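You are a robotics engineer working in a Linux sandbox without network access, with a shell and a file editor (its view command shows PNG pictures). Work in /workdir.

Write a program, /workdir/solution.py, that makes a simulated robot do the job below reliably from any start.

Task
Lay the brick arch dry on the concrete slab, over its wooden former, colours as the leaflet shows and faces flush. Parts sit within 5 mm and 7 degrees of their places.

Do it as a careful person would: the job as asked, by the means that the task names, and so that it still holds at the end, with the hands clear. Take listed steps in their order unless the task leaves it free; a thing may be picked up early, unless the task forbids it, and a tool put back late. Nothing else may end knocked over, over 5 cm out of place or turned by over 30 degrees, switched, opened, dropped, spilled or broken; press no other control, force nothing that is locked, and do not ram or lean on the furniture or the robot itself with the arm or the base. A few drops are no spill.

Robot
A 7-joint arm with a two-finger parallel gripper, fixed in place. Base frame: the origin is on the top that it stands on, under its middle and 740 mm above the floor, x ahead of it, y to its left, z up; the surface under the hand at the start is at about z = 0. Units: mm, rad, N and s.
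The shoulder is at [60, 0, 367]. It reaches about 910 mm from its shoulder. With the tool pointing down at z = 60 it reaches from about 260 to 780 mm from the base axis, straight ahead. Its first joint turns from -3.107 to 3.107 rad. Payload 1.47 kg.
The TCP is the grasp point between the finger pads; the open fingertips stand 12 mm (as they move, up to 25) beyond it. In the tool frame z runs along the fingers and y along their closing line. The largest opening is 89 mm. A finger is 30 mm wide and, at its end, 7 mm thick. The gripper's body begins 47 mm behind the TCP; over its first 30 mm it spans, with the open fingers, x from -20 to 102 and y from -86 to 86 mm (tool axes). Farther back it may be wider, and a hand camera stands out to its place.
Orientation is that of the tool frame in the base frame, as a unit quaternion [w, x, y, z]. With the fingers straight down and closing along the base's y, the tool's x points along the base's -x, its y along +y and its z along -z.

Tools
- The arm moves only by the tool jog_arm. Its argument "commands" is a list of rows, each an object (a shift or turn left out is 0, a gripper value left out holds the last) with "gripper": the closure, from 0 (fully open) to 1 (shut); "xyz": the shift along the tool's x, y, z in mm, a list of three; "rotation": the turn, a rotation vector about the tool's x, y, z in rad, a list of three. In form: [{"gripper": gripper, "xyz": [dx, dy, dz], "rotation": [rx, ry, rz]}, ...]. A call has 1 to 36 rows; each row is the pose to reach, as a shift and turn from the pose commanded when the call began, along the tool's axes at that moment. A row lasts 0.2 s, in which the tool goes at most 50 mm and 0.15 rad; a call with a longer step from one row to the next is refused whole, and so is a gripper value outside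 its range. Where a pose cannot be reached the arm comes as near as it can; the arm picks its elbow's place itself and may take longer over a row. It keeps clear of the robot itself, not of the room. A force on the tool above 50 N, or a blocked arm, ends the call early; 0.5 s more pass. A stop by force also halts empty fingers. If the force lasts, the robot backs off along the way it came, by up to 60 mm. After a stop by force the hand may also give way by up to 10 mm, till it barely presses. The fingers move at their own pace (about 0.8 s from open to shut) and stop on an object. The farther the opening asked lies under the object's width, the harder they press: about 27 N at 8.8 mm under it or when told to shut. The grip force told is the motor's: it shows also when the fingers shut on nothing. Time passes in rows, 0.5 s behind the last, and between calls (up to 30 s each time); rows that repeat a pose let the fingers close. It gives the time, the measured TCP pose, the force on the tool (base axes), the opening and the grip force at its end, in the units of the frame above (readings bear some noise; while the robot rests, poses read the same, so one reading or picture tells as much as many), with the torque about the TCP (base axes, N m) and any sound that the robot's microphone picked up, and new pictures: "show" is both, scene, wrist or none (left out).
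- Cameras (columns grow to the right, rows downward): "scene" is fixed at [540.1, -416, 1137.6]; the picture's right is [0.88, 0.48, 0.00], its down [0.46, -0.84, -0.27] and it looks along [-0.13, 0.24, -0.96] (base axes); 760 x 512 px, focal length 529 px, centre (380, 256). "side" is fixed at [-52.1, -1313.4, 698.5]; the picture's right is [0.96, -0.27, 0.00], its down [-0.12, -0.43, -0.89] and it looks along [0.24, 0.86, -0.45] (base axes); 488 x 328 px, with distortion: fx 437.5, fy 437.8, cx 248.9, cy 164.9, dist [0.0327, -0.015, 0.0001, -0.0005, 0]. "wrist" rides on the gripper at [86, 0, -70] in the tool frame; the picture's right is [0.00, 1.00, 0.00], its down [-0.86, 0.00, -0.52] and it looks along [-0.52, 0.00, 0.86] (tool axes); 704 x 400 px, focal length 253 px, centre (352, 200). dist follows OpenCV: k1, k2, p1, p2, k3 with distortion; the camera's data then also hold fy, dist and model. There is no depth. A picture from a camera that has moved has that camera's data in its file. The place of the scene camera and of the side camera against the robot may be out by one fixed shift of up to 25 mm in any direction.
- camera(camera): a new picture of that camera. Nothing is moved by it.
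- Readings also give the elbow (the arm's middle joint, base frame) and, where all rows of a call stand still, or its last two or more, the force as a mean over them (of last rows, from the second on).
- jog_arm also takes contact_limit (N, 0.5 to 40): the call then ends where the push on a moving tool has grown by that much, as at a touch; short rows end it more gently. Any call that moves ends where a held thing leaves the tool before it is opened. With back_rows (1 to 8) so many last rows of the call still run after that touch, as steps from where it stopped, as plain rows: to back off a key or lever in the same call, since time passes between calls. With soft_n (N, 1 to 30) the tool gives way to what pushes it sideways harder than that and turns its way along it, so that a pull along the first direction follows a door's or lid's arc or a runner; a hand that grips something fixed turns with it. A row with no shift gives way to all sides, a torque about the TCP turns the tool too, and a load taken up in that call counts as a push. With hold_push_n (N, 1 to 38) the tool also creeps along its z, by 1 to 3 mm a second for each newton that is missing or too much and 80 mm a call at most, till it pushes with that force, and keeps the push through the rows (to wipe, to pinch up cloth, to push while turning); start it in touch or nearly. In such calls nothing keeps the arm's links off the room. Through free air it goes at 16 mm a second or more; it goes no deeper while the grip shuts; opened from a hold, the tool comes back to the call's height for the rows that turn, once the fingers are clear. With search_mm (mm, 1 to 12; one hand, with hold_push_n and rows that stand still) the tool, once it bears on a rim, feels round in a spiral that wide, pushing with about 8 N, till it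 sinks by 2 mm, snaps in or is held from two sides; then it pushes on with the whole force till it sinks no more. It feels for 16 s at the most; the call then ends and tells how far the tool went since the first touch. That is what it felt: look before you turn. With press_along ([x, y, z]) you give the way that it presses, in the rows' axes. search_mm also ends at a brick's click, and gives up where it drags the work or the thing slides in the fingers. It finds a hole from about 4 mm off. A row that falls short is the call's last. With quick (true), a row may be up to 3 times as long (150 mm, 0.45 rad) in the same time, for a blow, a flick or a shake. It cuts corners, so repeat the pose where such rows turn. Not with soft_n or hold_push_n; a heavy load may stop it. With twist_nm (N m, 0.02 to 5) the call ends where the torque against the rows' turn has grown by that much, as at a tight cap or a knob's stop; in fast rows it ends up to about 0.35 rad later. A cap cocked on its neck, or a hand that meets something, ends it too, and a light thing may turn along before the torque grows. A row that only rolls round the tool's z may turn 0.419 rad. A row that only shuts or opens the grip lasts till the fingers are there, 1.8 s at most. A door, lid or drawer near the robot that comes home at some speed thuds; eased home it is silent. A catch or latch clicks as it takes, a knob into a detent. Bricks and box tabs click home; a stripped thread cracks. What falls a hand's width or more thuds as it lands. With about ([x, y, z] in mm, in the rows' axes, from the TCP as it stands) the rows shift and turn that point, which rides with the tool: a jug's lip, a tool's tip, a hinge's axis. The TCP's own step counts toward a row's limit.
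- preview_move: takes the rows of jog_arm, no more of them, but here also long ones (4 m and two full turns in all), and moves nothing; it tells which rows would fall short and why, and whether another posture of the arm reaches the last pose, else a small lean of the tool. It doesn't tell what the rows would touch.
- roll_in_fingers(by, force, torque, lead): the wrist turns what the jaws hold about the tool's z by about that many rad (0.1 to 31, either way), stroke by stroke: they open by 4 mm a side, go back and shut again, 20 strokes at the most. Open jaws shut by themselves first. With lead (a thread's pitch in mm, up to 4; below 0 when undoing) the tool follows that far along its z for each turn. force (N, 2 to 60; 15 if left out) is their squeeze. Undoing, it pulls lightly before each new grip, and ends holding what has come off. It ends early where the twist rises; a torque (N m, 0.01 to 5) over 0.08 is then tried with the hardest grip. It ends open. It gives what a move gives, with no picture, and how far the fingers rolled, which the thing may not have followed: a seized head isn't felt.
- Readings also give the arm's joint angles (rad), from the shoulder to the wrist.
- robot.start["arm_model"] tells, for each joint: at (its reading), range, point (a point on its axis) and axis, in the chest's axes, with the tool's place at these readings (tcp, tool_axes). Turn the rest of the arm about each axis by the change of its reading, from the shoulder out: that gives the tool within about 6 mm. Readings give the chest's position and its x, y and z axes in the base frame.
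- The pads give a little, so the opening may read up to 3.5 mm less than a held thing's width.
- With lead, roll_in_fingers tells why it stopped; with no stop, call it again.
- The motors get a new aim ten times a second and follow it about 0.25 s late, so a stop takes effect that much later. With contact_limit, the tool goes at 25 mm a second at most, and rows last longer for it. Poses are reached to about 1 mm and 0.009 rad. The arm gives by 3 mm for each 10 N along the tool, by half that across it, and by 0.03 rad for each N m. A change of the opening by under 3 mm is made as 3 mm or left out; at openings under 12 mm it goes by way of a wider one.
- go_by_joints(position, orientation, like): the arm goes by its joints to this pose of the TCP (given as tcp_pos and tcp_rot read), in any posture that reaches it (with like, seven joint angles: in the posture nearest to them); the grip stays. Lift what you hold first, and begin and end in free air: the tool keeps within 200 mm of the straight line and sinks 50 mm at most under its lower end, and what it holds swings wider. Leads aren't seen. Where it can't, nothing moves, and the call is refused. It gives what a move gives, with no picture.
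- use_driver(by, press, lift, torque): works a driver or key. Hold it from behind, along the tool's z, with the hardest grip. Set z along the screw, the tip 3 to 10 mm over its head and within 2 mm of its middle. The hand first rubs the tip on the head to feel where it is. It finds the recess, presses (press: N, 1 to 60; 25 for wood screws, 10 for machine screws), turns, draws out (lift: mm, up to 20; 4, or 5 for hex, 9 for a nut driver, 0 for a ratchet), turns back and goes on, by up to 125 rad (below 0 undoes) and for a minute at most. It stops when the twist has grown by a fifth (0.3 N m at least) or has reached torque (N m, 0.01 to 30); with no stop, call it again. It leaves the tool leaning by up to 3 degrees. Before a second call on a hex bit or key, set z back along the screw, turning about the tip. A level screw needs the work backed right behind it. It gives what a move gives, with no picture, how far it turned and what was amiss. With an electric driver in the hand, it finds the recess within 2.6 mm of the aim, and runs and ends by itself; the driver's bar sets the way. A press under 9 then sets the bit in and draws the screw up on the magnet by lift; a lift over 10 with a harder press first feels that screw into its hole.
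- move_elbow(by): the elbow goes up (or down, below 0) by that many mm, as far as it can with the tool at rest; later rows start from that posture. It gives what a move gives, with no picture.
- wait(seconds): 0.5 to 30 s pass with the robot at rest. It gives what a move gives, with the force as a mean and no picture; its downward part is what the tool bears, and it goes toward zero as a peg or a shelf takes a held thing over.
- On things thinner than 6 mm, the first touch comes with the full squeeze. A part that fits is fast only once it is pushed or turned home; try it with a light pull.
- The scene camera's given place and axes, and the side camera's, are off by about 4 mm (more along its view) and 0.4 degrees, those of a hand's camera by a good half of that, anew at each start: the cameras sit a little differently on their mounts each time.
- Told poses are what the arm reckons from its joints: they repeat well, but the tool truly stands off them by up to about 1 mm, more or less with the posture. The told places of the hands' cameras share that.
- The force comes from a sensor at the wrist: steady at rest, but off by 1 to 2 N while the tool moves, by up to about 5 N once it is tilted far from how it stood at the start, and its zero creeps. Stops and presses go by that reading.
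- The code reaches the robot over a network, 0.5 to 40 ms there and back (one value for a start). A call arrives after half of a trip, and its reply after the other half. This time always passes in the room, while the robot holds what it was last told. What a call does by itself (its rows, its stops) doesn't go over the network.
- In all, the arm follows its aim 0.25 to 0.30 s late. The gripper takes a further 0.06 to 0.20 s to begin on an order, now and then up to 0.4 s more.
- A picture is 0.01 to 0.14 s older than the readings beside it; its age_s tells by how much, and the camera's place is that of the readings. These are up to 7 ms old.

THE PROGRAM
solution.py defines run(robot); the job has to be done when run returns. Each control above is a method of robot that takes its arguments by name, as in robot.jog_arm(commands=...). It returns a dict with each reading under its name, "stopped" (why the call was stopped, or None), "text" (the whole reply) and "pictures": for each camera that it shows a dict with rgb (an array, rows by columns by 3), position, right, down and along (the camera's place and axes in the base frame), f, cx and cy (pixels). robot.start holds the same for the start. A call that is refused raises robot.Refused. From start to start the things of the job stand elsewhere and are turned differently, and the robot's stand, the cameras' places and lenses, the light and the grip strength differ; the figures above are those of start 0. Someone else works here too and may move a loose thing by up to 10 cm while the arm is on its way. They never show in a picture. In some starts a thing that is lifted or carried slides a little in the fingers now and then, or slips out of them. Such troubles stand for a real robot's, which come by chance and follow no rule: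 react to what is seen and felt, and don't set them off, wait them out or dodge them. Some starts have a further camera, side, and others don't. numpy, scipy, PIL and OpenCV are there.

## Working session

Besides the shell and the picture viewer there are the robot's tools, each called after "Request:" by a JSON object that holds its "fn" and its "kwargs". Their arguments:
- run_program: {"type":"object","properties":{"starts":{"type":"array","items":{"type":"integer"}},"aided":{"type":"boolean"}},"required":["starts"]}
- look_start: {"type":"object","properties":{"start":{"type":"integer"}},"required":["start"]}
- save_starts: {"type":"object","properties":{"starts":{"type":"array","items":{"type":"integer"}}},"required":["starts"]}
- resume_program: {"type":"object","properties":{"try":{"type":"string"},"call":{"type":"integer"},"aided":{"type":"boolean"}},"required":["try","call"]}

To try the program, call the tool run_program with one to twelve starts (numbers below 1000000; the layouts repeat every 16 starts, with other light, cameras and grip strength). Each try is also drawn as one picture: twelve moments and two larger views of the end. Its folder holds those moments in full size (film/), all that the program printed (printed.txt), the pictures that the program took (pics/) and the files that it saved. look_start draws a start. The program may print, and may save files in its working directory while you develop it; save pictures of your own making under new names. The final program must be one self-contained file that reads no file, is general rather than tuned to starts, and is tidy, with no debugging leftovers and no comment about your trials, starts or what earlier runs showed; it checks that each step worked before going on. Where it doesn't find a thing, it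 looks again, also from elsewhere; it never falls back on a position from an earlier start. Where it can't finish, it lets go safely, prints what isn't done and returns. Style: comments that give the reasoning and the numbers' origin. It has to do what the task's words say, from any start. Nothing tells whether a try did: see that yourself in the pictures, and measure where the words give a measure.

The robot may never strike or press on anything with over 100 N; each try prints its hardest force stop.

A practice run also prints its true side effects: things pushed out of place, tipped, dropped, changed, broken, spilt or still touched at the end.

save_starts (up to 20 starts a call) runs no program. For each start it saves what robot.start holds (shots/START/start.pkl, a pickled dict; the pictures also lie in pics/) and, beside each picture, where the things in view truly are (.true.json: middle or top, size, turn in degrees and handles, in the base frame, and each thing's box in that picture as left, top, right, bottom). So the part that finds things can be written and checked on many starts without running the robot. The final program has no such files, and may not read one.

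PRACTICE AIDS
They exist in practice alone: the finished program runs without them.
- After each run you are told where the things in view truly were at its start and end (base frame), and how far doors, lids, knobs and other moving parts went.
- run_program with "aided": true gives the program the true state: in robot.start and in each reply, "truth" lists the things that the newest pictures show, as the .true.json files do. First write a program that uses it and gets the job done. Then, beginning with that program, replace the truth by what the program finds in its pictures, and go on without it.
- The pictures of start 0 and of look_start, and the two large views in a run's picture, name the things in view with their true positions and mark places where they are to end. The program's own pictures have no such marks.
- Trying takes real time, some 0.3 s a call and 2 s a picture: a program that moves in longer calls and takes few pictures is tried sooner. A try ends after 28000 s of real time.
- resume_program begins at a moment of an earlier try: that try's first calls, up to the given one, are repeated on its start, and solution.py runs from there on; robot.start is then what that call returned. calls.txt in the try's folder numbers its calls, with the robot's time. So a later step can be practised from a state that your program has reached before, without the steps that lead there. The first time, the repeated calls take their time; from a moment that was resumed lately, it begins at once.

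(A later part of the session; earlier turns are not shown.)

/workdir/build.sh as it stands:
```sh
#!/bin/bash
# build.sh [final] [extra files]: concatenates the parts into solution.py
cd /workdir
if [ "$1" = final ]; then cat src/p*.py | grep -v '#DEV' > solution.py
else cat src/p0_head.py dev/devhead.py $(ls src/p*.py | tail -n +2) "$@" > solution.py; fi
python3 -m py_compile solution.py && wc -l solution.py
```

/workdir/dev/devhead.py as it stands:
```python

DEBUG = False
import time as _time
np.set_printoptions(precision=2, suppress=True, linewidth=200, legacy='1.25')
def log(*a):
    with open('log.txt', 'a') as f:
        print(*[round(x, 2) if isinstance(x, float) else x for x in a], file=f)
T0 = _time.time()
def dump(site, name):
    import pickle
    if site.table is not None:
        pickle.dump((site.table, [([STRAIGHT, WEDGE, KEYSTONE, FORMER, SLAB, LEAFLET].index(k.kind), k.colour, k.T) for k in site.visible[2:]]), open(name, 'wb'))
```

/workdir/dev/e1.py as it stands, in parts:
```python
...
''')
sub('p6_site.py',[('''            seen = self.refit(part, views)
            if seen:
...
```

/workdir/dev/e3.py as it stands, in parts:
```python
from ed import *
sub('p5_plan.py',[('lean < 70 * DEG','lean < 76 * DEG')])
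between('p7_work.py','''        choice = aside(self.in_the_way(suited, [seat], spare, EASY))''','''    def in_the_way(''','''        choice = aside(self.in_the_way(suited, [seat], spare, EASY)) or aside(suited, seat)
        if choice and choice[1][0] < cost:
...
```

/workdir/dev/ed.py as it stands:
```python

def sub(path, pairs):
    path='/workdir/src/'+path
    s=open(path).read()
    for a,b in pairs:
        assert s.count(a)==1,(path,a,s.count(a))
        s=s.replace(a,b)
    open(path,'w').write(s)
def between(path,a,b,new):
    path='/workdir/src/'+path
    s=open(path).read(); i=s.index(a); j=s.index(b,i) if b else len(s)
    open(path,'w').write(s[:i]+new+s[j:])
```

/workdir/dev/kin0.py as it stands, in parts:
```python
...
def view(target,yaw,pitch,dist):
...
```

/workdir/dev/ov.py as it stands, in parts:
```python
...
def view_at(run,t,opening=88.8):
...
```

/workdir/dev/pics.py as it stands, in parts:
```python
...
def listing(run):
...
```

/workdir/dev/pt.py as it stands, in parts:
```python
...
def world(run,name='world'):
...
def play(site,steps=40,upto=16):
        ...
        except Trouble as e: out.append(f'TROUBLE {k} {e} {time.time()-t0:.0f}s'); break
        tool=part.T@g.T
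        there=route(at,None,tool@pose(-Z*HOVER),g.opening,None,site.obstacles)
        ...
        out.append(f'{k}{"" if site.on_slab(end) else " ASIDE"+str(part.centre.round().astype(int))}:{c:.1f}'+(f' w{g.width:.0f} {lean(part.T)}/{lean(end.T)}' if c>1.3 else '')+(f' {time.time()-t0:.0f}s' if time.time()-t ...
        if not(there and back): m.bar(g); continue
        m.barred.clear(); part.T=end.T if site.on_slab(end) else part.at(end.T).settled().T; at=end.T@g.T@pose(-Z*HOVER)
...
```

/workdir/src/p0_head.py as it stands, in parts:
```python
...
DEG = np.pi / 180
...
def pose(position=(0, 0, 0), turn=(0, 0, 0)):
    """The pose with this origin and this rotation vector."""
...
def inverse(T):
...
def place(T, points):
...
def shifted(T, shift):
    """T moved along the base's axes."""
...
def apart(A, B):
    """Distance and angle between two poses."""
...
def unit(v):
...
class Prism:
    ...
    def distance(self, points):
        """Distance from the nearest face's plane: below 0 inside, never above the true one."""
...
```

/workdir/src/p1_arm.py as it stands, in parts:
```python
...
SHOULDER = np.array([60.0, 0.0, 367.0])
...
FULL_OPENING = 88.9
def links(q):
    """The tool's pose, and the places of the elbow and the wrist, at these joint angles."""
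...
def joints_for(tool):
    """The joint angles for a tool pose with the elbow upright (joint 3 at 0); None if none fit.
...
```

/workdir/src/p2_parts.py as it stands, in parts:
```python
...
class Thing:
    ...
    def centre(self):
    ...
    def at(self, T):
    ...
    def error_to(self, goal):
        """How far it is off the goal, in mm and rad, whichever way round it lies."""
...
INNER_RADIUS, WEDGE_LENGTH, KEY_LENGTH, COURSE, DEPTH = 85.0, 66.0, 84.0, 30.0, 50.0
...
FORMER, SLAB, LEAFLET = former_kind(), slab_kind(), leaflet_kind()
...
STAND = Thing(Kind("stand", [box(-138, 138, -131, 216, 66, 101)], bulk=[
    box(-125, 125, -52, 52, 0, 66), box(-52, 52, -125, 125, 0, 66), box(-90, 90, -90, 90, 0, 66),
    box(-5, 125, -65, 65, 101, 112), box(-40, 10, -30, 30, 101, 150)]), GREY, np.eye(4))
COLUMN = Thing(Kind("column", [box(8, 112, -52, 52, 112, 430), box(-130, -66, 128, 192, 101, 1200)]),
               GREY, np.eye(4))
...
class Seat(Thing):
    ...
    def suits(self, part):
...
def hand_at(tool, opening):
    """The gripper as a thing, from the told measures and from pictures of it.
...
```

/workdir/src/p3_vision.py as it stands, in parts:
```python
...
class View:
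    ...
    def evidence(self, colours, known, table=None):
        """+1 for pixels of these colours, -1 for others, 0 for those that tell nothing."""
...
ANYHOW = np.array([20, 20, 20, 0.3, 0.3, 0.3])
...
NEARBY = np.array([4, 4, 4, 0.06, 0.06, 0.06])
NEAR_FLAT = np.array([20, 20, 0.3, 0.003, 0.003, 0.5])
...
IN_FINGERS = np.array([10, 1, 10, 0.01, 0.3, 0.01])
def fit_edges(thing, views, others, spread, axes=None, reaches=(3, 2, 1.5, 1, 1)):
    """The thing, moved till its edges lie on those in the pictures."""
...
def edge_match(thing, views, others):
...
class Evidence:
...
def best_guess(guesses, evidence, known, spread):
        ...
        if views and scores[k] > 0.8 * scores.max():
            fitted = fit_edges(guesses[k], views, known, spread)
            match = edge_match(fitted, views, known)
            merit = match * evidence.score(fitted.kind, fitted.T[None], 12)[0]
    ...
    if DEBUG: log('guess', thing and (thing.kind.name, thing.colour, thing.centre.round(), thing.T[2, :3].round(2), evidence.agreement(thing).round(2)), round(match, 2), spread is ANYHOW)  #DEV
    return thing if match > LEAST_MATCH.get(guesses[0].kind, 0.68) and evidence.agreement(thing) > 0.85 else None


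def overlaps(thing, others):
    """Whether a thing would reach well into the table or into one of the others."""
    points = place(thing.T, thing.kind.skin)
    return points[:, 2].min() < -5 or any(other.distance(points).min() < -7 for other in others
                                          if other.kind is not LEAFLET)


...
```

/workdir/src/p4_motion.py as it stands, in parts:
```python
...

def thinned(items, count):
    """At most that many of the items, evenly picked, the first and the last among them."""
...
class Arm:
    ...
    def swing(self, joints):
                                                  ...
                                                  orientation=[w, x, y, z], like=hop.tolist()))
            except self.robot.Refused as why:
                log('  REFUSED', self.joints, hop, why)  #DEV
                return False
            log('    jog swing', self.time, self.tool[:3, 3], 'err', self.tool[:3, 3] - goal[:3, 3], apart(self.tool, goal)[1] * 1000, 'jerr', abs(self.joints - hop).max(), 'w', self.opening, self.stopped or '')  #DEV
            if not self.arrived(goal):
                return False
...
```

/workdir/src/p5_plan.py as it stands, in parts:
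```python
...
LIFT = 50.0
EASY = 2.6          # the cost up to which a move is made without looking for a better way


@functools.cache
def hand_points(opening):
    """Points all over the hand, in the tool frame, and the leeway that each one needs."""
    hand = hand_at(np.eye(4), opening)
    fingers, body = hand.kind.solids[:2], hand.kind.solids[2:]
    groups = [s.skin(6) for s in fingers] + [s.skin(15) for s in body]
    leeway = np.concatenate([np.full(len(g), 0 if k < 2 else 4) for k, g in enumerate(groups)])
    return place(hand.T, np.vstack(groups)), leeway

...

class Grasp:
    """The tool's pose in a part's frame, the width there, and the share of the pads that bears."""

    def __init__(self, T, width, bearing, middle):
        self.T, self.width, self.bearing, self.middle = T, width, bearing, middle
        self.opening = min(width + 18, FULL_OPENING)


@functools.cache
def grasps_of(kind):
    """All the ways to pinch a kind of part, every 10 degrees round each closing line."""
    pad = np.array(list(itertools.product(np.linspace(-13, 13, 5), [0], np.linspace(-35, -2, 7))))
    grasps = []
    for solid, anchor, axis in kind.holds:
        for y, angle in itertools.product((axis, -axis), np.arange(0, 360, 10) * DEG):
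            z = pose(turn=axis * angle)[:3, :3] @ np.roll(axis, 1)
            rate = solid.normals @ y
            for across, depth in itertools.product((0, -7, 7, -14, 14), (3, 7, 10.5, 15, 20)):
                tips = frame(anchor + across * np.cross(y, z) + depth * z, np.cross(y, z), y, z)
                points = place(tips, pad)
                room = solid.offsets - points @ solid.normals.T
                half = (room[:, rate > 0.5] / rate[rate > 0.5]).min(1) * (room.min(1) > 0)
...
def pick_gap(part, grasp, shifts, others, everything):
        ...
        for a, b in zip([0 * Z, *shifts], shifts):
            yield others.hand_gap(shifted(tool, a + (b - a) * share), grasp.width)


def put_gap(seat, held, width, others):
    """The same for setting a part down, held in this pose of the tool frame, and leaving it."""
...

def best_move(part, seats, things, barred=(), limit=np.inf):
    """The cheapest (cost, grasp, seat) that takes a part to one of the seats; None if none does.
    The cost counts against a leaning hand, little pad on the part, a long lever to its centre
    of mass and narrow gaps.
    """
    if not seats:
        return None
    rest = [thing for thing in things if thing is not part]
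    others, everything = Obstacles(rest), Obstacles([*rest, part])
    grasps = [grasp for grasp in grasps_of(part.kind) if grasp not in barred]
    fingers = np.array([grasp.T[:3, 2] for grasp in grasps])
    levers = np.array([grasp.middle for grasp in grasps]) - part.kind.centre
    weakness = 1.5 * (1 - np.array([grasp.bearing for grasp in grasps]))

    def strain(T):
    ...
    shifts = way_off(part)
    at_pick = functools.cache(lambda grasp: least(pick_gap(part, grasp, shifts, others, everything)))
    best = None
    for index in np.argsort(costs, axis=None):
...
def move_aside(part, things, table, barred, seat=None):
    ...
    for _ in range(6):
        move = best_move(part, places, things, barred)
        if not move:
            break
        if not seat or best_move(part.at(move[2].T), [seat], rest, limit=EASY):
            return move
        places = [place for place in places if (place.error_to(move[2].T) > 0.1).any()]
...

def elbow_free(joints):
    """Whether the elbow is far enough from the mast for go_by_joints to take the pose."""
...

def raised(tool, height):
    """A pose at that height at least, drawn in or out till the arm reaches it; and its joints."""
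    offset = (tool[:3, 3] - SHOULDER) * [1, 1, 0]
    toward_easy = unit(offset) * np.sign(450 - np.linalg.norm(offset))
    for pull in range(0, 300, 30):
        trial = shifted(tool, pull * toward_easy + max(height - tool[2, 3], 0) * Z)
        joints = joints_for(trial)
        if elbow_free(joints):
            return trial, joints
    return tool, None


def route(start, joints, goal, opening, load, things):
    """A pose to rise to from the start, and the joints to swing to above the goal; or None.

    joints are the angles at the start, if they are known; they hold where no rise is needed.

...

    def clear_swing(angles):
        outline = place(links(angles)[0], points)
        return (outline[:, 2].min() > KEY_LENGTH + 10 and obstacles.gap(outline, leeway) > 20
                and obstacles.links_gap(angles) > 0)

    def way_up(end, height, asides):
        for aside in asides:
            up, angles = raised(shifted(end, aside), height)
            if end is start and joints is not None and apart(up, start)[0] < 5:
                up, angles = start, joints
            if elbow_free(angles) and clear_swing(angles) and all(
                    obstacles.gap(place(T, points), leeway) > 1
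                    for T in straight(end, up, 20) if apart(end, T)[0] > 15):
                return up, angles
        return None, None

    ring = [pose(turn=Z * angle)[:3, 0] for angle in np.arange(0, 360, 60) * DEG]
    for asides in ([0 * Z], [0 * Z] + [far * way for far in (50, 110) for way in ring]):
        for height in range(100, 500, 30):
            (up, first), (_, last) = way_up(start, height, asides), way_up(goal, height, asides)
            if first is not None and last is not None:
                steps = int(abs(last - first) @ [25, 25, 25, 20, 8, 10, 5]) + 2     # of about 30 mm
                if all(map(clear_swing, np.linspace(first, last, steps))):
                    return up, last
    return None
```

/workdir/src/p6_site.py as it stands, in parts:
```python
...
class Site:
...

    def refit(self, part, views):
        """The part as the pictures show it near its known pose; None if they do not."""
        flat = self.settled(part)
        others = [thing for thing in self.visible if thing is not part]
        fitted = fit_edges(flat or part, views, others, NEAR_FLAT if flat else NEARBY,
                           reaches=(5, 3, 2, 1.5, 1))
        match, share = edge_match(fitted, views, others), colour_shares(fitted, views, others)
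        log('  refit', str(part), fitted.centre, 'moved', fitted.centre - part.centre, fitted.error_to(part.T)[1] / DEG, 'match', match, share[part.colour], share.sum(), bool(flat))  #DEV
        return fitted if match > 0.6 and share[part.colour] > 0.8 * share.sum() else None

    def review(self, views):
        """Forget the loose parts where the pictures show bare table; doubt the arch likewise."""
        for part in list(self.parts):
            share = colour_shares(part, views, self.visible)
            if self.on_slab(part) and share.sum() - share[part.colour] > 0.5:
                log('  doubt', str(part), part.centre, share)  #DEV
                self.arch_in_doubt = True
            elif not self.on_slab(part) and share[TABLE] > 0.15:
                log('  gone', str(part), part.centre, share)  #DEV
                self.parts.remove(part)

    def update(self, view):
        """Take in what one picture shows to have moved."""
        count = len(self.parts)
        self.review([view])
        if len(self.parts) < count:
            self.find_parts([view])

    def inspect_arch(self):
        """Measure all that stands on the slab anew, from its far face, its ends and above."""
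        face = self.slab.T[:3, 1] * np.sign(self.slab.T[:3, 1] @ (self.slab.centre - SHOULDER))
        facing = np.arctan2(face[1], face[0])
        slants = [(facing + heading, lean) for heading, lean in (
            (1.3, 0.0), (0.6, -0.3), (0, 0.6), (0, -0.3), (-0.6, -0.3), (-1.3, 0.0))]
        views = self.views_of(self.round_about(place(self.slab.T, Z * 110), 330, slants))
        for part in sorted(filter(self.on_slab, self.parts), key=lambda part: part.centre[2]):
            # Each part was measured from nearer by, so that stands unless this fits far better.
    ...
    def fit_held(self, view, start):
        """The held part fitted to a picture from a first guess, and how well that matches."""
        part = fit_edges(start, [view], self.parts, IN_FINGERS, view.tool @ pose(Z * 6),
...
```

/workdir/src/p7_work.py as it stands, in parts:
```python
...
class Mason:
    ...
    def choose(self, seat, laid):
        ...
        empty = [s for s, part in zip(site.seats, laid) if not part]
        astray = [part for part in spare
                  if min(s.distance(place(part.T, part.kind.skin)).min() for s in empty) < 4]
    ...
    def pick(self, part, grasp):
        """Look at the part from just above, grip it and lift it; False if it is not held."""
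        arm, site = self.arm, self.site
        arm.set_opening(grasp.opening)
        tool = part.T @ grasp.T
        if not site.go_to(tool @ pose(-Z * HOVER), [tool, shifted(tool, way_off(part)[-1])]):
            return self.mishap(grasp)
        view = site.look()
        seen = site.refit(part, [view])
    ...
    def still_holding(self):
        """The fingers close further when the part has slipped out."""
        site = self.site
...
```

View /workdir/v/a.png

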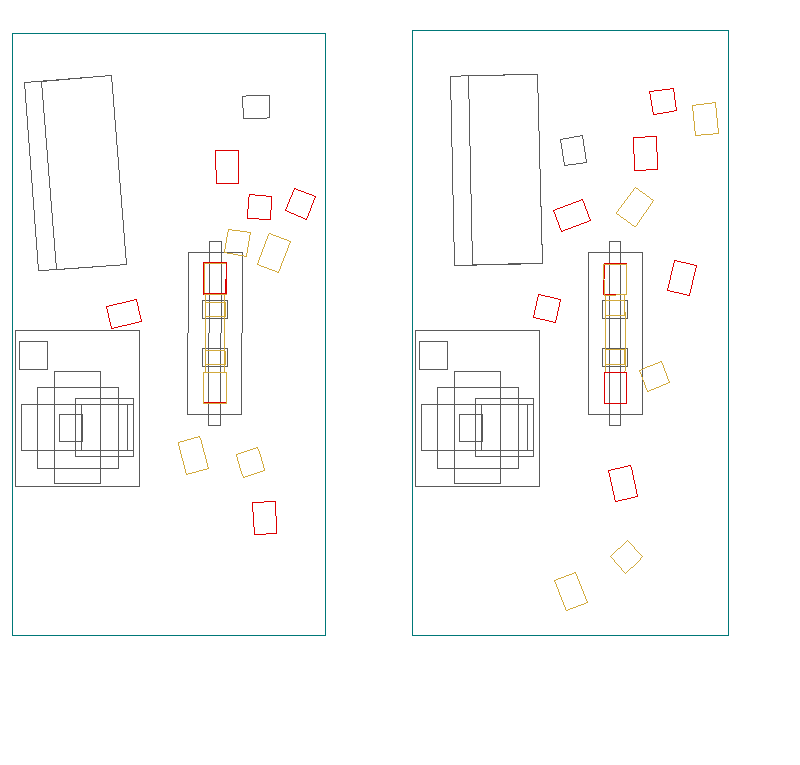

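```bash
cd /workdir && python3 dev/summ.py '013_start12' 40 | cut -c60-900; awk '/DROPPED/{n++} n>=3' runs/013_start12/log.txt | grep -v "^    jog\|refit\|slid?\|drift\|  at " | cut -c1-200 | head -32
```

```text
OPPED 3@231:ARCH 3@231:found16 7@391:DROPPED 7@408:ARCH 7@408:found16 6@422:NO 6@422:DROPPED 6@448:ARCH 6@448:found16 5@463:ARCH 5@477:ARCH 5@491:ARCH 5@506:ARCH 5@520:ARCH 5@534:ARCH 5@548:ARCH 5@562:ARCH 5@580:ARCH 5@594:ARCH 5@608:ARCH 5@626:ARCH 5@640:ARCH 5@655:ARCH 5@672:ARCH 5@689:ARCH 5@704:ARCH 5@721:ARCH 5@735:ARCH 5@749:ARCH 5@764:ARCH 5@782:ARCH 5@796:ARCH 5@813:ARCH 5@827:ARCH 5@841:ARCH 5@856:ARCH 5@872:ARCH 5@887:ARCH 5@901:ARCH 58
  DROPPED [302.33  -7.94 208.78]
  ARCH [[1.5, 1.4], [1.2, 0.3], [0.9, 0.5], [241.0, 0.7], [0.4, 0.7], [6.2, 4.1], [0.8, 0.7], [277.0, 92.1], [161.5, 3.4], [333.8, 33.7], [325.9, 20.1], [335.6, 63.3], [240.9, 40.2], [414.6, 65.4], [4
found 16 missing
MOVE 5 red straight brick [307.1   -9.5  100.31] -> [ 131. -389.   15.] cost 0.58 w 50.0 lean 4 0 real 373.57
  ARCH [[1.5, 1.4], [1.2, 0.3], [0.9, 0.5], [29.9, 0.1], [0.4, 0.7], [6.2, 4.1], [0.8, 0.7], [277.0, 92.1], [161.5, 3.4], [333.8, 33.7], [325.9, 20.1], [335.6, 63.3], [240.9, 40.2], [414.6, 65.4], [40
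MOVE 5 red straight brick [307.1   -9.5  100.31] -> [ 131. -389.   15.] cost 0.58 w 50.0 lean 4 0 real 392.09
  ARCH [[1.5, 1.4], [1.2, 0.3], [0.9, 0.5], [29.9, 0.1], [0.4, 0.7], [6.2, 4.1], [0.8, 0.7], [277.0, 92.1], [161.5, 3.4], [333.8, 33.7], [325.9, 20.1], [335.6, 63.3], [240.9, 40.2], [414.6, 65.4], [40
MOVE 5 red straight brick [307.1   -9.5  100.31] -> [ 131. -389.   15.] cost 0.58 w 50.0 lean 4 0 real 408.03
  ARCH [[1.5, 1.4], [1.2, 0.3], [0.9, 0.5], [29.9, 0.1], [0.4, 0.7], [6.2, 4.1], [0.8, 0.7], [277.0, 92.1], [161.5, 3.4], [333.8, 33.7], [325.9, 20.1], [335.6, 63.3], [240.9, 40.2], [414.6, 65.4], [40
MOVE 5 red straight brick [307.1   -9.5  100.31] -> [ 131. -389.   15.] cost 0.58 w 50.0 lean 4 0 real 423.15
  ARCH [[1.5, 1.4], [1.2, 0.3], [0.9, 0.5], [29.9, 0.1], [0.4, 0.7], [6.2, 4.1], [0.8, 0.7], [277.0, 92.1], [161.5, 3.4], [333.8, 33.7], [325.9, 20.1], [335.6, 63.3], [240.9, 40.2], [414.6, 65.4], [40
MOVE 5 red straight brick [307.1   -9.5  100.31] -> [ 131. -389.   15.] cost 0.58 w 50.0 lean 4 0 real 438.43
  ARCH [[1.5, 1.4], [1.2, 0.3], [0.9, 0.5], [29.9, 0.1], [0.4, 0.7], [6.2, 4.1], [0.8, 0.7], [277.0, 92.1], [161.5, 3.4], [333.8, 33.7], [325.9, 20.1], [335.6, 63.3], [240.9, 40.2], [414.6, 65.4], [40
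MOVE 5 red straight brick [307.1   -9.5  100.31] -> [ 131. -389.   15.] cost 0.58 w 50.0 lean 4 0 real 454.18
  ARCH [[1.5, 1.4], [1.2, 0.3], [0.9, 0.5], [29.9, 0.1], [0.4, 0.7], [6.2, 4.1], [0.8, 0.7], [277.0, 92.1], [161.5, 3.4], [333.8, 33.7], [325.9, 20.1], [335.6, 63.3], [240.9, 40.2], [414.6, 65.4], [40
MOVE 5 red straight brick [307.1   -9.5  100.31] -> [ 131. -389.   15.] cost 0.58 w 50.0 lean 4 0 real 470.88
  ARCH [[1.5, 1.4], [1.2, 0.3], [0.9, 0.5], [29.9, 0.1], [0.4, 0.7], [6.2, 4.1], [0.8, 0.7], [277.0, 92.1], [161.5, 3.4], [333.8, 33.7], [325.9, 20.1], [335.6, 63.3], [240.9, 40.2], [414.6, 65.4], [40
MOVE 5 red straight brick [307.1   -9.5  100.31] -> [ 131. -389.   15.] cost 0.58 w 50.0 lean 4 0 real 485.9
  ARCH [[1.5, 1.4], [1.2, 0.3], [0.9, 0.5], [29.9, 0.1], [0.4, 0.7], [6.2, 4.1], [0.8, 0.7], [277.0, 92.1], [161.5, 3.4], [333.8, 33.7], [325.9, 20.1], [335.6, 63.3], [240.9, 40.2], [414.6, 65.4], [40
MOVE 5 red straight brick [307.1   -9.5  100.31] -> [ 131. -389.   15.] cost 0.58 w 50.0 lean 4 0 real 500.73
  ARCH [[1.5, 1.4], [1.2, 0.3], [0.9, 0.5], [29.9, 0.1], [0.4, 0.7], [6.2, 4.1], [0.8, 0.7], [277.0, 92.1], [161.5, 3.4], [333.8, 33.7], [325.9, 20.1], [335.6, 63.3], [240.9, 40.2], [414.6, 65.4], [40
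MOVE 5 red straight brick [307.1   -9.5  100.31] -> [ 131. -389.   15.] cost 0.58 w 50.0 lean 4 0 real 518.32
  ARCH [[1.5, 1.4], [1.2, 0.3], [0.9, 0.5], [29.9, 0.1], [0.4, 0.7], [6.2, 4.1], [0.8, 0.7], [277.0, 92.1], [161.5, 3.4], [333.8, 33.7], [325.9, 20.1], [335.6, 63.3], [240.9, 40.2], [414.6, 65.4], [40
MOVE 5 red straight brick [307.1   -9.5  100.31] -> [ 131. -389.   15.] cost 0.58 w 50.0 lean 4 0 real 532.43
  ARCH [[1.5, 1.4], [1.2, 0.3], [0.9, 0.5], [29.9, 0.1], [0.4, 0.7], [6.2, 4.1], [0.8, 0.7], [277.0, 92.1], [161.5, 3.4], [333.8, 33.7], [325.9, 20.1], [335.6, 63.3], [240.9, 40.2], [414.6, 65.4], [40
MOVE 5 red straight brick [307.1   -9.5  100.31] -> [ 131. -389.   15.] cost 0.58 w 50.0 lean 4 0 real 547.54
  ARCH [[1.5, 1.4], [1.2, 0.3], [0.9, 0.5], [29.9, 0.1], [0.4, 0.7], [6.2, 4.1], [0.8, 0.7], [277.0, 92.1], [161.5, 3.4], [333.8, 33.7], [325.9, 20.1], [335.6, 63.3], [240.9, 40.2], [414.6, 65.4], [40
MOVE 5 red straight brick [307.1   -9.5  100.31] -> [ 131. -389.   15.] cost 0.58 w 50.0 lean 4 0 real 564.78
  ARCH [[1.5, 1.4], [1.2, 0.3], [0.9, 0.5], [29.9, 0.1], [0.4, 0.7], [6.2, 4.1], [0.8, 0.7], [277.0, 92.1], [161.5, 3.4], [333.8, 33.7], [325.9, 20.1], [335.6, 63.3], [240.9, 40.2], [414.6, 65.4], [40
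MOVE 5 red straight brick [307.1   -9.5  100.31] -> [ 131. -389.   15.] cost 0.58 w 50.0 lean 4 0 real 579.77
  ARCH [[1.5, 1.4], [1.2, 0.3], [0.9, 0.5], [29.9, 0.1], [0.4, 0.7], [6.2, 4.1], [0.8, 0.7], [277.0, 92.1], [161.5, 3.4], [333.8, 33.7], [325.9, 20.1], [335.6, 63.3], [240.9, 40.2], [414.6, 65.4], [40
MOVE 5 red straight brick [307.1   -9.5  100.31] -> [ 131. -389.   15.] cost 0.58 w 50.0 lean 4 0 real 594.58
```

```bash
cd /workdir && grep -B4 "DROPPED" runs/013_start12/log.txt | cut -c1-130 | head -18; grep -B3 -A2 "NO ROUTE" runs/013_start9/log.txt | tail -6 | cut -c1-170
```

```text
    jog 214.8 7 [441.1 387.8  81.6] err [-0.46 -0.27  0.28] 4.07 F [ 0.1  0.3 -1.9] w 50.0 elb 5 
    jog 216.9 7 [441.1 386.9 220. ] err [-0.23 -1.03  0.  ] 6.69 F [-0.1  0.  -2.1] w 50.0 elb 5 
    jog swing 218.5 [471.7 251.4 235. ] err [ 12.61 103.9   -3.84] 842.53 jerr 0.54 w 35.7 the held thing left the tool; the comma
    jog 219.3 1 [469.1 258.1 234.7] err [-2.6  6.7 -0.3] 21.45 F [-0.1  0.  -0.1] w 35.7 elb 2 
  DROPPED [471.74 262.76 218.74]
--
    jog 386.7 7 [ 362.2 -183.5   77.5] err [-0.35 -0.01 -0.04] 4.94 F [ 0.  -0.1 -2.8] w 50.0 elb 5 
    jog 388.5 6 [ 361.9 -184.   190.2] err [-0.47 -0.5   0.2 ] 2.47 F [ 0.1  0.  -2.5] w 50.0 elb 3 
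    jog swing 390.0 [320.8 -48.3 195.1] err [ 15.4  -21.46   5.06] 31.95 jerr 0.1 w 35.7 the held thing left the tool; the command
    jog 390.7 1 [321.1 -48.3 195.3] err [0.3 0.  0.2] 2.0 F [ 0.3 -0.2  0. ] w 35.7 elb 3 
  DROPPED [320.82 -44.66 188.44]
--
    jog 420.5 7 [302.1  -7.4 156.3] err [-0.17  0.1  -0.55] 4.61 F [ 0.3 -3.7 -2.1] w 50.0 elb 14 
    jog 421.8 4 [301.8  -7.2 220.9] err [-0.38  0.25  0.9 ] 4.55 F [ 0.2 -0.6 -0.1] w 36.0 elb 17 stopped in row 4: the held thing
  NO ROUTE [304.66 -18.59 135.31]
    jog 422.5 1 [301.9  -7.2 220.9] err [0.1 0.  0. ] 0.0 F [ 0.3 -0.4  0. ] w 36.0 elb 17 
  DROPPED [302.33  -7.94 208.78]
    jog 449.6 3 [355.1 -16.6 489.9] err [ 0.6  -0.31  0.05] 1.94 F [0.2 0.4 0.1] w 68.4 elb 12 
    jog 450.8 3 [404.9 -16.  489.3] err [ 0.1   0.44 -0.57] 0.97 F [0.4 0.4 0.2] w 68.4 elb 11 
    jog 452.1 3 [454.8 -16.2 489.6] err [-0.05  0.02  0.01] 0.48 F [ 0.7  0.7 -0.2] w 68.4 elb 7 
  NO ROUTE [ 211.32 -331.23  109.96]
  MISHAP None
    jog 455.3 5 [454.1 -16.  549.3] err [-0.73  0.21 -0.29] 0.24 F [0.2 0.1 0.5] w 68.4 elb 5 
```

```bash
cd /workdir && grep -B16 "NO ROUTE" runs/013_start9/log.txt | tail -17 | cut -c1-125 | sed 's/err.*w /w /'; grep -B2 -A3 "elb [12][0-9][0-9]" runs/013_start15/log.txt | cut -c1-125 | sed 's/err.*w /w /'
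```

```text
  drift [-0.45 -0.01 -0.29] [ 0.62  0.02 -0.17] 0.98
  LAID [(8, array([-0.91, -0.02,  0.1 ]), 1.1)]
MOVE 9 red wedge brick [ 209.88 -311.43   21.  ] -> [304.04 214.35 171.71] cost 0.19 w 50.0 lean 10 10 real 402.61
    jog 437.6 1 [304.6 -16.3 224.6] w 68.4 elb 9 
    jog 438.6 2 [304.4 -16.1 249.8] w 68.4 elb 10 
    jog 439.8 3 [304.  -16.2 279.8] w 68.4 elb 11 
    jog 441.0 3 [304.4 -16.1 310.1] w 68.4 elb 12 
    jog 442.2 3 [304.4 -16.  340.4] w 68.4 elb 12 
    jog 443.4 3 [304.7 -16.3 369.7] w 68.4 elb 10 
    jog 444.6 3 [304.5 -16.2 400. ] w 68.4 elb 10 
    jog 445.9 3 [304.3 -16.3 430.1] w 68.4 elb 11 
    jog 447.1 3 [304.2 -16.1 460. ] w 68.4 elb 11 
    jog 448.3 3 [304.7 -16.4 489.7] w 68.4 elb 12 
    jog 449.6 3 [355.1 -16.6 489.9] w 68.4 elb 12 
    jog 450.8 3 [404.9 -16.  489.3] w 68.4 elb 11 
    jog 452.1 3 [454.8 -16.2 489.6] w 68.4 elb 7 
  NO ROUTE [ 211.32 -331.23  109.96]
start 9810.95
    jog 1.4 4 [452.8 -95.4 370.4] w 88.8 elb 246 
    jog swing 3.1 [427.4 -80.8 455.8] w 88.8 
    jog swing 4.7 [453.2 -94.9 370.1] w 88.8 
    jog swing 6.7 [ 318.9 -300.5  367.6] w 88.8 
```

```bash
cd /workdir/dev && cat > e5.py <<'E'
from ed import *
# --- motion
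sub('p4_motion.py',[('''def thinned(''','''def joint_steps(first, last):
    """Even steps between two postures; the weights keep each under 40 mm and 0.125 rad."""
    return np.linspace(first, last, int(abs(last - first) @ [25, 25, 25, 20, 9, 10, 8]) + 2)


def thinned('''),
('''                log('  REFUSED', self.joints, hop, why)  #DEV
                return False
''','''                log('  REFUSED', self.joints, hop, why)  #DEV
                # The same way for the hand, with the posture left to the arm.
                return self.follow([links(q)[0] for q in joint_steps(self.joints, joints)])
'''.replace("as why","as why")),
('''except self.robot.Refused as why:
''','''except self.robot.Refused:
'''),("hop, why)  #DEV","hop)  #DEV")])
# --- vision
sub('p3_vision.py',[('''            fitted = fit_edges(guesses[k], views, known, spread)
''','''            leans = 0.01 < abs(guesses[k].T[2, 1]) < 0.99       # then its tilt is only a guess
            fitted = fit_edges(guesses[k], views, known, ANYHOW if leans else spread)
'''),
('''    return thing if match > LEAST_MATCH.get(guesses[0].kind, 0.68) and evidence.agreement(thing) > 0.85 else None
''','''    if match < LEAST_MATCH.get(guesses[0].kind, 0.68) or evidence.agreement(thing) < 0.85:
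        return None
    return thing
'''),
('''    points = place(thing.T, thing.kind.skin)
    return points''','''    points = place(thing.T, np.vstack([thing.kind.skin, thing.kind.centre]))
    return points''')])
# --- planning
between('p5_plan.py','class Grasp:','@functools.cache\ndef grasps_of','''class Grasp:
    """The tool's pose in a part's frame, the width there, and the share of the pads that bears.

    With a skew, the hand comes turned by that angle about the vertical, and the closing jaws
    turn the part on the table till it lies square to them.
    """

    def __init__(self, T, width, bearing, middle, skew=0.0):
        self.T, self.width, self.bearing, self.middle, self.skew = T, width, bearing, middle, skew
        self.opening = min(width + 18 + 60 * abs(skew), FULL_OPENING)

    def squared(self, part):
        pivot = place(part.T, self.middle)
        return pose(pivot, Z * self.skew) @ shifted(part.T, -pivot) if self.skew else part.T

    def on(self, part):
        """The tool's pose as it grips the part."""
        return self.squared(part) @ self.T


''')
sub('p5_plan.py',[('''    tool = part.T @ grasp.T
    hover = tool @ pose(-Z * HOVER)
    yield others.hand_gap(tool, grasp.width)
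''','''    tool = grasp.on(part)
    hover = tool @ pose(-Z * HOVER)
    yield others.hand_gap(tool, grasp.width)
'''),
('''            yield others.hand_gap(shifted(tool, a + (b - a) * share), grasp.width)
''','''            yield others.hand_gap(shifted(tool, a + (b - a) * share), grasp.width)
    if grasp.skew:
        yield others.gap(place(shifted(grasp.squared(part), Z * 6), part.kind.skin))
'''),
('''barred=(), limit=np.inf):''','''barred=(), limit=np.inf, skews=(0,)):'''),
('''    of mass and narrow gaps.
''','''    of mass, a skew and narrow gaps. barred holds poses of the tool that have just failed.
'''),
('''    grasps = [grasp for grasp in grasps_of(part.kind) if grasp not in barred]
''','''    grasps = [Grasp(g.T, g.width, g.bearing, g.middle, skew) for g in grasps_of(part.kind)
              for skew in skews if not skew or abs(g.T[:3, 1] @ part.T[2, :3]) < 0.05]
    if not (seats and grasps):
        return None
'''),
('''    if not seats:
        return None
    rest =''','''    rest ='''),
('''    weakness = 1.5 * (1 - np.array([grasp.bearing for grasp in grasps]))
''','''    weakness = np.array([1.5 * (1 - grasp.bearing) + 4 * abs(grasp.skew) for grasp in grasps])
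'''),
('''    at_pick = functools.cache(lambda grasp: least(pick_gap(part, grasp, shifts, others, everything)))
''','''
    @functools.cache
    def at_pick(grasp):
        if any(np.less(apart(grasp.on(part), tool), (25, 0.15)).all() for tool in barred):
            return -np.inf
        return least(pick_gap(part, grasp, shifts, others, everything))

'''),
('''EASY = 2.6 ''','''SKEWS = np.array([-24, -16, -8, 8, 16, 24]) * DEG
EASY = 2.6 '''),
('''        move = best_move(part, places, things, barred)
        if not move:
''','''        move = best_move(part, places, things, barred)
        if not move and not seat:
            move = best_move(part, places, things, barred, skews=SKEWS)
        if not move:
'''),
('''    def clear_swing(angles):
        outline = place(links(angles)[0], points)
        return (outline[:, 2].min() > KEY_LENGTH + 10 and obstacles.gap(outline, leeway) > 20
                and obstacles.links_gap(angles) > 0)
''','''    def clear_swing(angles, slack=0):
        outline = place(links(angles)[0], points)
        return (outline[:, 2].min() > KEY_LENGTH + 10 - slack
                and obstacles.gap(outline, leeway) > 20 - slack
                and obstacles.links_gap(angles) > -2 * slack)
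'''),
])
between('p5_plan.py','''    def way_up(''',None,'''    def way_up(end, height, asides):
        for aside in asides:
            up, angles = raised(shifted(end, aside), height)
            if end is start and joints is not None and apart(up, start)[0] < 5:
                if clear_swing(joints, slack=5):    # the arm never stands quite as was planned
                    return start, joints
            elif angles is not None and clear_swing(angles) and all(
                    obstacles.gap(place(T, points), leeway) > 1
                    for T in straight(end, up, 20) if apart(end, T)[0] > 15):
                return up, angles
        return None, None

    ring = [pose(turn=Z * angle)[:3, 0] for angle in np.arange(0, 360, 60) * DEG]
    for asides in ([0 * Z], [0 * Z] + [far * way for far in (50, 110) for way in ring]):
        for height in range(100, 500, 30):
            (up, first), (_, last) = way_up(start, height, asides), way_up(goal, height, asides)
            if first is not None and last is not None and all(
                    clear_swing(angles, 5 * (up is start)) for angles in joint_steps(first, last)):
                return up, last
    return None
''')
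between('p5_plan.py','def elbow_free(','def route(','''def raised(tool, height):
    """A pose at that height at least, drawn in or out till the arm reaches it; and its joints.

    go_by_joints takes no posture with the elbow near the mast.
    """
    offset = (tool[:3, 3] - SHOULDER) * [1, 1, 0]
    toward_easy = unit(offset) * np.sign(450 - np.linalg.norm(offset))
    for pull in range(0, 300, 30):
        trial = shifted(tool, pull * toward_easy + max(height - tool[2, 3], 0) * Z)
        joints = joints_for(trial)
        if joints is not None and COLUMN.distance(links(joints)[1]) > 115:
            return trial, joints
    return tool, None


''')
# --- site
between('p6_site.py','    def refit(','    def review(','''    def refit(self, part, views):
        """The part as the pictures show it near its known pose, and how well that matches."""
        flat = self.settled(part)
        others = [thing for thing in self.visible if thing is not part]

        def fit_from(T):
            fitted = fit_edges(part.at(T), views, others, NEAR_FLAT if flat else NEARBY,
                               reaches=(5, 3, 2, 1.5, 1))
            return fitted, merit(fitted, views, others)

        start = (flat or part).T
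        fitted, match = fit_from(start)
        if match < 0.75:        # it may have been knocked farther than one fit reaches
            nudges = itertools.product((-8, 0, 8), (-8, 0, 8), (-0.2, 0, 0.2))
            trials = [fit_from(pose(part.centre + (x, y, 0), Z * turn) @ shifted(start, -part.centre))
                      for x, y, turn in nudges]
            best = max(trials, key=lambda trial: trial[1])
            fitted, match = best if best[1] > match + 0.1 else (fitted, match)
        log('  refit', str(part), fitted.centre, 'moved', fitted.centre - part.centre, fitted.error_to(part.T)[1] / DEG, 'match', match, bool(flat))  #DEV
        return fitted, match

    def remeasure(self, part, view):
        """Take a part's pose from a close picture; if it does not show there, forget it."""
        seen, match = self.refit(part, [view])
        part.T = seen.T
        if match < 0.6:
            self.parts.remove(part)
            self.arch_in_doubt |= self.on_slab(part)
            if not self.on_slab(part):
                self.find_parts([view])
        self.update(view)

''')
between('p6_site.py','''        for part in sorted(filter(self.on_slab''','''        log('  ARCH\'''','''        self.check_arch(views)

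    def check_arch(self, views):
        # Each part was measured from nearer by, so its pose stands unless another fits far better.
        for part in sorted(filter(self.on_slab, self.parts), key=lambda part: -part.centre[2]):
            before = merit(part, views, self.visible)
            if before < 0.8 and colour_shares(part, views, self.visible).sum() > 0.7:
                seen, match = self.refit(part, views)
                if match > max(before + 0.2, 0.72):
                    part.T = seen.T
                elif before < 0.6:
                    self.parts.remove(part)
        for seat in self.seats[::-1]:       # a part that is missed may be in or near its seat
            if any(seat.suits(other) for other in self.missing()) and not overlaps(seat, self.parts):
                part = Thing(seat.kind, seat.colour, seat.T)
                if colour_shares(part, views, self.visible)[seat.colour] > 0.5:
                    seen, match = self.refit(part, views)
                    self.parts += [seen] * (match > 0.72)
''')
between('p6_site.py','    def held_match(','    def measure_held(','''    def fit_held(self, view, start):
        """The held part fitted to a picture from a first guess, and how well that matches."""
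        part = fit_edges(start, [view], self.parts, IN_FINGERS, view.tool @ pose(Z * 6),
                         reaches=(6, 4, 2, 1.5, 1))
        return merit(part, [view], self.parts), part

''')
sub('p6_site.py',[("self.held_match(view, expected)","merit(expected, [view], self.parts)")])
sub('p3_vision.py',[('''# The slab is sought before''','''def merit(thing, views, others):
    """How well the pictures bear a pose out: its edge match, less its share of wrong colours."""
    share = colour_shares(thing, views, others)
    return edge_match(thing, views, others) - (share.sum() - share[thing.colour])


# The slab is sought before'''),
('''            merit = match * evidence.score(fitted.kind, fitted.T[None], 12)[0]
            if merit > best[0] and not overlaps(fitted, known):
                best = (merit, match, fitted)''','''            worth = match * evidence.score(fitted.kind, fitted.T[None], 12)[0]
            if worth > best[0] and not overlaps(fitted, known):
                best = (worth, match, fitted)''')])
sub('p5_plan.py',[('''    merit = (np.minimum(room - part.kind.radius, 70) - 0.3 * (abs(radius - 470) - 90).clip(0)
             - 0.02 * np.linalg.norm(grid - part.centre, axis=1))
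    merit[(room''','''    worth = (np.minimum(room - part.kind.radius, 70) - 0.3 * (abs(radius - 470) - 90).clip(0)
             - 0.02 * np.linalg.norm(grid - part.centre, axis=1))
    worth[(room'''),('if merit.max()','if worth.max()'),('grid[merit.argmax()]','grid[worth.argmax()]'),('merit[np.linalg','worth[np.linalg')])
# --- work
sub('p7_work.py',[('''        self.barred = set()     # grasps that have just failed''','''        self.barred = []        # poses of the tool at which a grasp has just failed'''),
('''        if len(astray) > 1 or astray and not seat.suits(astray[0]):
''','''        if astray:
'''),
('''if part not in astray
                    and site.slab.distance(part.centre) < 160 and not can_take(part, finished)]
        for part in [] if astray else cornered:''','''
                    if site.slab.distance(part.centre) < 160 and not can_take(part, finished)]
        for part in cornered:'''),
('suited = astray or [','suited = ['),
('''        if route(shifted(part.T @ grasp.T, way_off''','''        if route(shifted(grasp.on(part), way_off'''),
('''        log('  no way')  #DEV
        self.bar(grasp)''','''        log('  no way')  #DEV
        self.barred.append(grasp.on(part))'''),
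('''        if site.held and self.arm.opening < self.width - 6:''','''        if site.held and self.arm.opening < self.arm.wanted + 5:'''),
('''        """The fingers close further when the part has slipped out."""''','''        """When the part has slipped out, the fingers close to the opening that was asked for."""'''),
])
between('p7_work.py','    def bar(','    def has_way(','')
between('p7_work.py','    def pick(','    def still_holding(','''    def pick(self, part, grasp):
        """Look at the part from just above, grip it and lift it; False if it is not held."""
        arm, site = self.arm, self.site
        arm.set_opening(grasp.opening)
        tool = grasp.on(part)
        self.barred.append(tool)        # till the move has succeeded
        if not site.go_to(tool @ pose(-Z * HOVER), [tool, shifted(tool, way_off(part)[-1])]):
            return self.back_away()
        site.remeasure(part, site.look())
        rest = [thing for thing in site.obstacles if thing is not part]
        gaps = pick_gap(part, grasp, way_off(part), Obstacles(rest), Obstacles([*rest, part]))
        if part not in site.parts or least(gaps, 1.5) < 0:
            return False
        tool = grasp.on(part)
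        if not (arm.line(tool @ pose(-Z * (HOVER - 15))) and arm.line(tool, contact_limit=8)):
            return self.back_away()
        arm.grip(grasp.width - 14)      # 9 mm under the width gives the full squeeze
        if grasp.skew: log('  SKEW', grasp.skew / DEG, grasp.width, arm.opening)  #DEV
        if not -5 < arm.opening - grasp.width < 3 + 40 * abs(grasp.skew):
            arm.grip(grasp.opening)
            return self.back_away()
        self.barred.pop()
        site.parts.remove(part)
        site.arch_in_doubt |= site.on_slab(part)    # what lay under it may have shifted too
        site.held, self.width = part.at(inverse(arm.tool) @ grasp.squared(part)), arm.opening
        for shift in way_off(part):
            if not arm.line(shifted(tool, shift), 15):
                break
        return self.still_holding()

    def back_away(self):
        """Something was not where it was thought to be: get clear and look again."""
        log('  MISHAP', self.arm.stopped)  #DEV
        self.site.arch_in_doubt |= self.site.on_slab(hand_at(self.arm.tool, 0))
        self.site.withdraw()
        self.site.update(self.site.look())
        return False

'''.replace("self.site.on_slab(hand_at(self.arm.tool, 0))","self.site.floor(self.arm.tool[None, :3, 3])[0] > 0"))
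between('p7_work.py','''        view = site.look()
        seen = site.refit(part, [view])
        if seen:
            part.T = inverse''','    def unload(','''        view = site.look()
        site.remeasure(part, view)
        if on_arch:
            part.T = inverse(site.drift(view)) @ part.T
            site.arch_in_doubt |= part not in self.laid()
        log('  LAID', [(k, place(inverse(site.slab.T), part.centre) - place(inverse(site.slab.T), s.centre), round(part.error_to(s.T)[1] / DEG, 1)) for k, s in enumerate(site.seats) if part.error_to(s.T)[0] < 15])  #DEV

''')
E
python3 e5.py; cd ..; sed -i 's/tool=part.T@g.T/tool=g.on(part)/; s/m.bar(g)/m.barred.append(tool)/; s/{c:.1f}/{c:.1f}{" SKEW%.0f"%(g.skew\/DEG) if g.skew else ""}/' dev/pt.py;  sed -i 's/for part in spare $/for part in spare/' src/p7_work.py; ./build.sh; cd dev; cat > t2.py <<'E'
from ov import *
solution.log=print
run='013_start12'; s=world(run,'state408'); s.balance=None
p=min(s.parts,key=lambda p:np.linalg.norm(p.centre-[305,-10,97])); print(p,p.centre); s.parts.remove(p)
ts=[t for t,f in P.listing('/workdir/runs/'+run) if 423<t<448.5]; print(ts)
views=[view_at(run,t) for t in ts[-6:]]; t0=time.time(); s.check_arch(views); print(time.time()-t0,[ (str(p),p.centre.round(1),round(p.settled().error_to(p.T)[1]/DEG)) for p in s.parts if s.on_slab(p)])
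E
(python3 pt.py '013_start[78]' & python3 t2.py; wait)
```

```text
2000 solution.py
red straight brick [303.14  -6.2   96.39]
[442.6, 444.2, 445.3, 446.6]
  refit beige straight brick [304.51 -11.13  66.23] moved [-0.47 -1.61  1.8 ] 1.436283654992069 match 0.3778117307529072 False
  refit red straight brick [306.2  -10.26  36.2 ] moved [1.47 0.15 0.89] 3.5956569002350234 match 0.23694385639554205 False
  refit red straight brick [295.22 -16.8   95.59] moved [-9.85 -7.08  1.15] 12.27215587547712 match 0.9491850431447747 False
013_start7 0 ASIDE[206 212  15]:0.6 | 0 ASIDE[104 252  15]:1.5 SKEW-8 w68 0/0 | 0:0.0 | 1:1.0 | 2:1.0 | 3:0.7 | 4 ASIDE[397 712  47]:1.9 SKEW-8 w57 20/20 | 4:0.7 | 5:0.6 | 6:0.6 | 7:0.2 | 8:1.1 | 9:0.2 | 10:0.2 | 11:0.4 | 12:0.4 | 13:0.1 | 14:0.1 | 15:0.0 25
013_start8 0 ASIDE[206  29  21]:0.9 | 0:0.0 | 1:1.0 | 2:1.0 | 3:1.3 w50 20/20 | 4 ASIDE[506 684  15]:2.6 SKEW-8 w50 50/40 | 4:2.1 w50 40/50 | 5:0.6 | 6:0.6 | 7:0.1 | 8:0.2 | 9:0.2 | 10:0.2 | 11:0.3 | 12:0.3 | 13:0.1 | 14 ASIDE[413 725  36]:1.7 w52 40/40 | 14:0.1 | 15:0.0 23Traceback (most recent call last):
  File "/workdir/dev/t2.py", line 6, in <module>
    views=[view_at(run,t) for t in ts[-6:]]; t0=time.time(); s.check_arch(views); print(time.time()-t0,[ (str(p),p.centre.round(1),round(p.settled().error_to(p.T)[1]/DEG)) for p in s.parts if s.on_slab(p)])
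                                                             ~~~~~~~~~~~~^^^^^^^
  File "/workdir/solution.py", line 1629, in check_arch
    self.parts += [seen] * (match > 0.72)
                  ~~~~~~~^~~~~~~~~~~~~~~~
TypeError: can't multiply sequence by non-int of type 'numpy.bool'
```

```bash
cd /workdir/dev && cat > e6.py <<'E'
from ed import *
sub('p6_site.py',[('''                    self.parts += [seen] * (match > 0.72)
''','''                    self.parts += [seen] if match > 0.72 else []
''')])
sub('p5_plan.py',[('''        move = best_move(part, places, things, barred)
        if not move and not seat:
            move = best_move(part, places, things, barred, skews=SKEWS)
''','''        move = (best_move(part, places, things, barred)
                or best_move(part, places, things, barred, skews=SKEWS))
''')])
E
python3 e6.py; cd ..; ./build.sh; cd dev; python3 t2.py | tail -4 | cut -c1-400; cat > fz.py <<'E'
# fz.py mode seed n: planner fuzz. mode move: a part shifted by <=100 mm; drop: any stance near its path
from pt import *
RUNS=['012_start%d'%k for k in range(6)]+['013_start%d'%k for k in range(6,16)]
def case(mode,seed):
    rng=np.random.default_rng(seed); s=world(RUNS[seed%16]); k=int(rng.integers(16)); free=list(s.parts)
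    rng.shuffle(free)
    for seat in s.seats[:k]:
        p=min((p for p in free if seat.suits(p)),key=lambda p:np.linalg.norm(p.centre-seat.centre)+rng.uniform(0,200)); p.T=seat.T; free.remove(p)
    cand=[p for p in free if s.seats[k].suits(p)]; p=cand[0]
    for o in cand[1:]: s.parts.remove(o)
    o=Obstacles([t for t in s.obstacles if t is not p],table=False)
    for _ in range(500):
        if mode=='move':
            a=rng.uniform(0,7); xy=p.centre[:2]+rng.uniform(30,100)*np.array([np.cos(a),np.sin(a)]); T=pose([*xy,0],Z*rng.uniform(-.6,.6))@shifted(p.settled().T if p.kind is not FORMER or p.T[2,2]>.9 else pose([*p.centre[:2],0],Z*rng.uniform(0,7))@FORMER.stances[1],-p.centre*[1,1,0])
        else:
            xy=(p.centre+(s.seats[k].centre-p.centre)*rng.uniform(0,1))[:2]+rng.normal(0,50,2); st=p.kind.stances[:3 if p.kind is FORMER else 4]
            T=pose([*xy,0],Z*rng.uniform(0,7))@st[rng.integers(len(st))]
        pts=place(T,p.kind.skin)
        if o.gap(pts)>3 and inside_table(s.table,pts).min()>5 and np.linalg.norm(xy)<870 and STAND.distance(place(T,p.kind.centre)*[1,1,0]+80*Z)>0: break
    p.T=T
    return s,k,p
if __name__=='__main__':
    mode=sys.argv[1]; bad=0; n=int(sys.argv[3])
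    for seed in range(int(sys.argv[2]),int(sys.argv[2])+n):
        s,k,p=case(mode,seed); d=f'{p} {p.centre.round()} up{p.T[2,:3].round(1)}'; t0=time.time(); out=play(s,9,k+1)
        if 'TROUBLE' in out[-1] or time.time()-t0>60: bad+='TROUBLE' in out[-1]; print(seed,d,len(out),out[-1][:60],round(time.time()-t0),flush=True)
    print(mode,'bad',bad,'of',n)
E
(timeout 560 python3 fz.py move 0 64 & timeout 560 python3 fz.py drop 100 64; wait)
```

```text
1999 solution.py
  refit beige straight brick [304.53 -11.04  66.28] moved [-0.57 -1.35  1.85] 1.0576708427923842 match 0.9411764705882353 False
  refit red straight brick [304.67 -10.66  33.83] moved [-0.46 -0.99 -0.6 ] 3.4991065403091777 match 0.9451219512195123 False
  ARCH [[1.5, 1.4], [1.2, 3.5], [0.9, 0.5], [2.4, 1.1], [0.4, 0.7], [12.2, 12.3], [0.8, 0.7], [277.0, 92.1], [161.5, 3.4], [333.8, 33.7], [325.9, 20.1], [335.6, 63.3], [240.9, 40.2], [414.6, 65.4], [406.5, 60.0], [353.2, 62.9]]
3.2858357429504395 [('wooden former', array([305.2, 110.3, 124. ]), 1), ('red straight brick', array([305.2, 231.9,  34.8]), 1), ('beige straight brick', array([305.2, 231.3,  64.4]), 1), ('red straight brick', array([305. , 231.7,  94.6]), 1), ('red straight brick', array([295.2, -16.8,  95.6]), 0), ('beige straight brick', array([304.5, -11. ,  66.3]), 1), ('red straight brick', array([304.7, -1
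104 beige wedge brick [208.  17.  21.] up[-1.   0.   0.2] 1 TROUBLE 11 there is no way to bring a beige wedge brick 14s 14
move bad 0 of 64
146 red wedge brick [293. 576.  30.] up[-0.  0. -1.] 10 TROUBLE endless 6
161 grey keystone [185. 169.  23.] up[-1.   0.   0.2] 1 TROUBLE 15 there is no way to bring a grey keystone 10s 10
162 beige wedge brick [212. 145.  21.] up[-1.   0.   0.2] 1 TROUBLE 8 there is no way to bring a beige wedge brick 13s 13
drop bad 4 of 64
```

```bash
cd /workdir/dev && cat > t1.py <<'E'
from fz import *
s,k,p=case('drop',146); m=Mason(None,s)
for _ in range(4):
    part,(c,g,end)=m.choose(s.seats[k],m.laid()); print(k,part is p,round(c,2),end.centre.round(),end.T[2,:3].round(2),s.seats[k].T[2,:3].round(2),round(g.width)); part.T=end.T
E
python3 t1.py
```

```text
14 True 0.0 [ 274. -313.   30.] [-0.  0. -1.] [-0.34  0.    0.94] 50
14 True 0.0 [ 274. -313.   30.] [-0.  0. -1.] [-0.34  0.    0.94] 50
14 True 0.0 [ 224. -413.   30.] [ 0.  0. -1.] [-0.34  0.    0.94] 50
14 True 0.0 [  99. -413.   30.] [-0.  0. -1.] [-0.34  0.    0.94] 50
```

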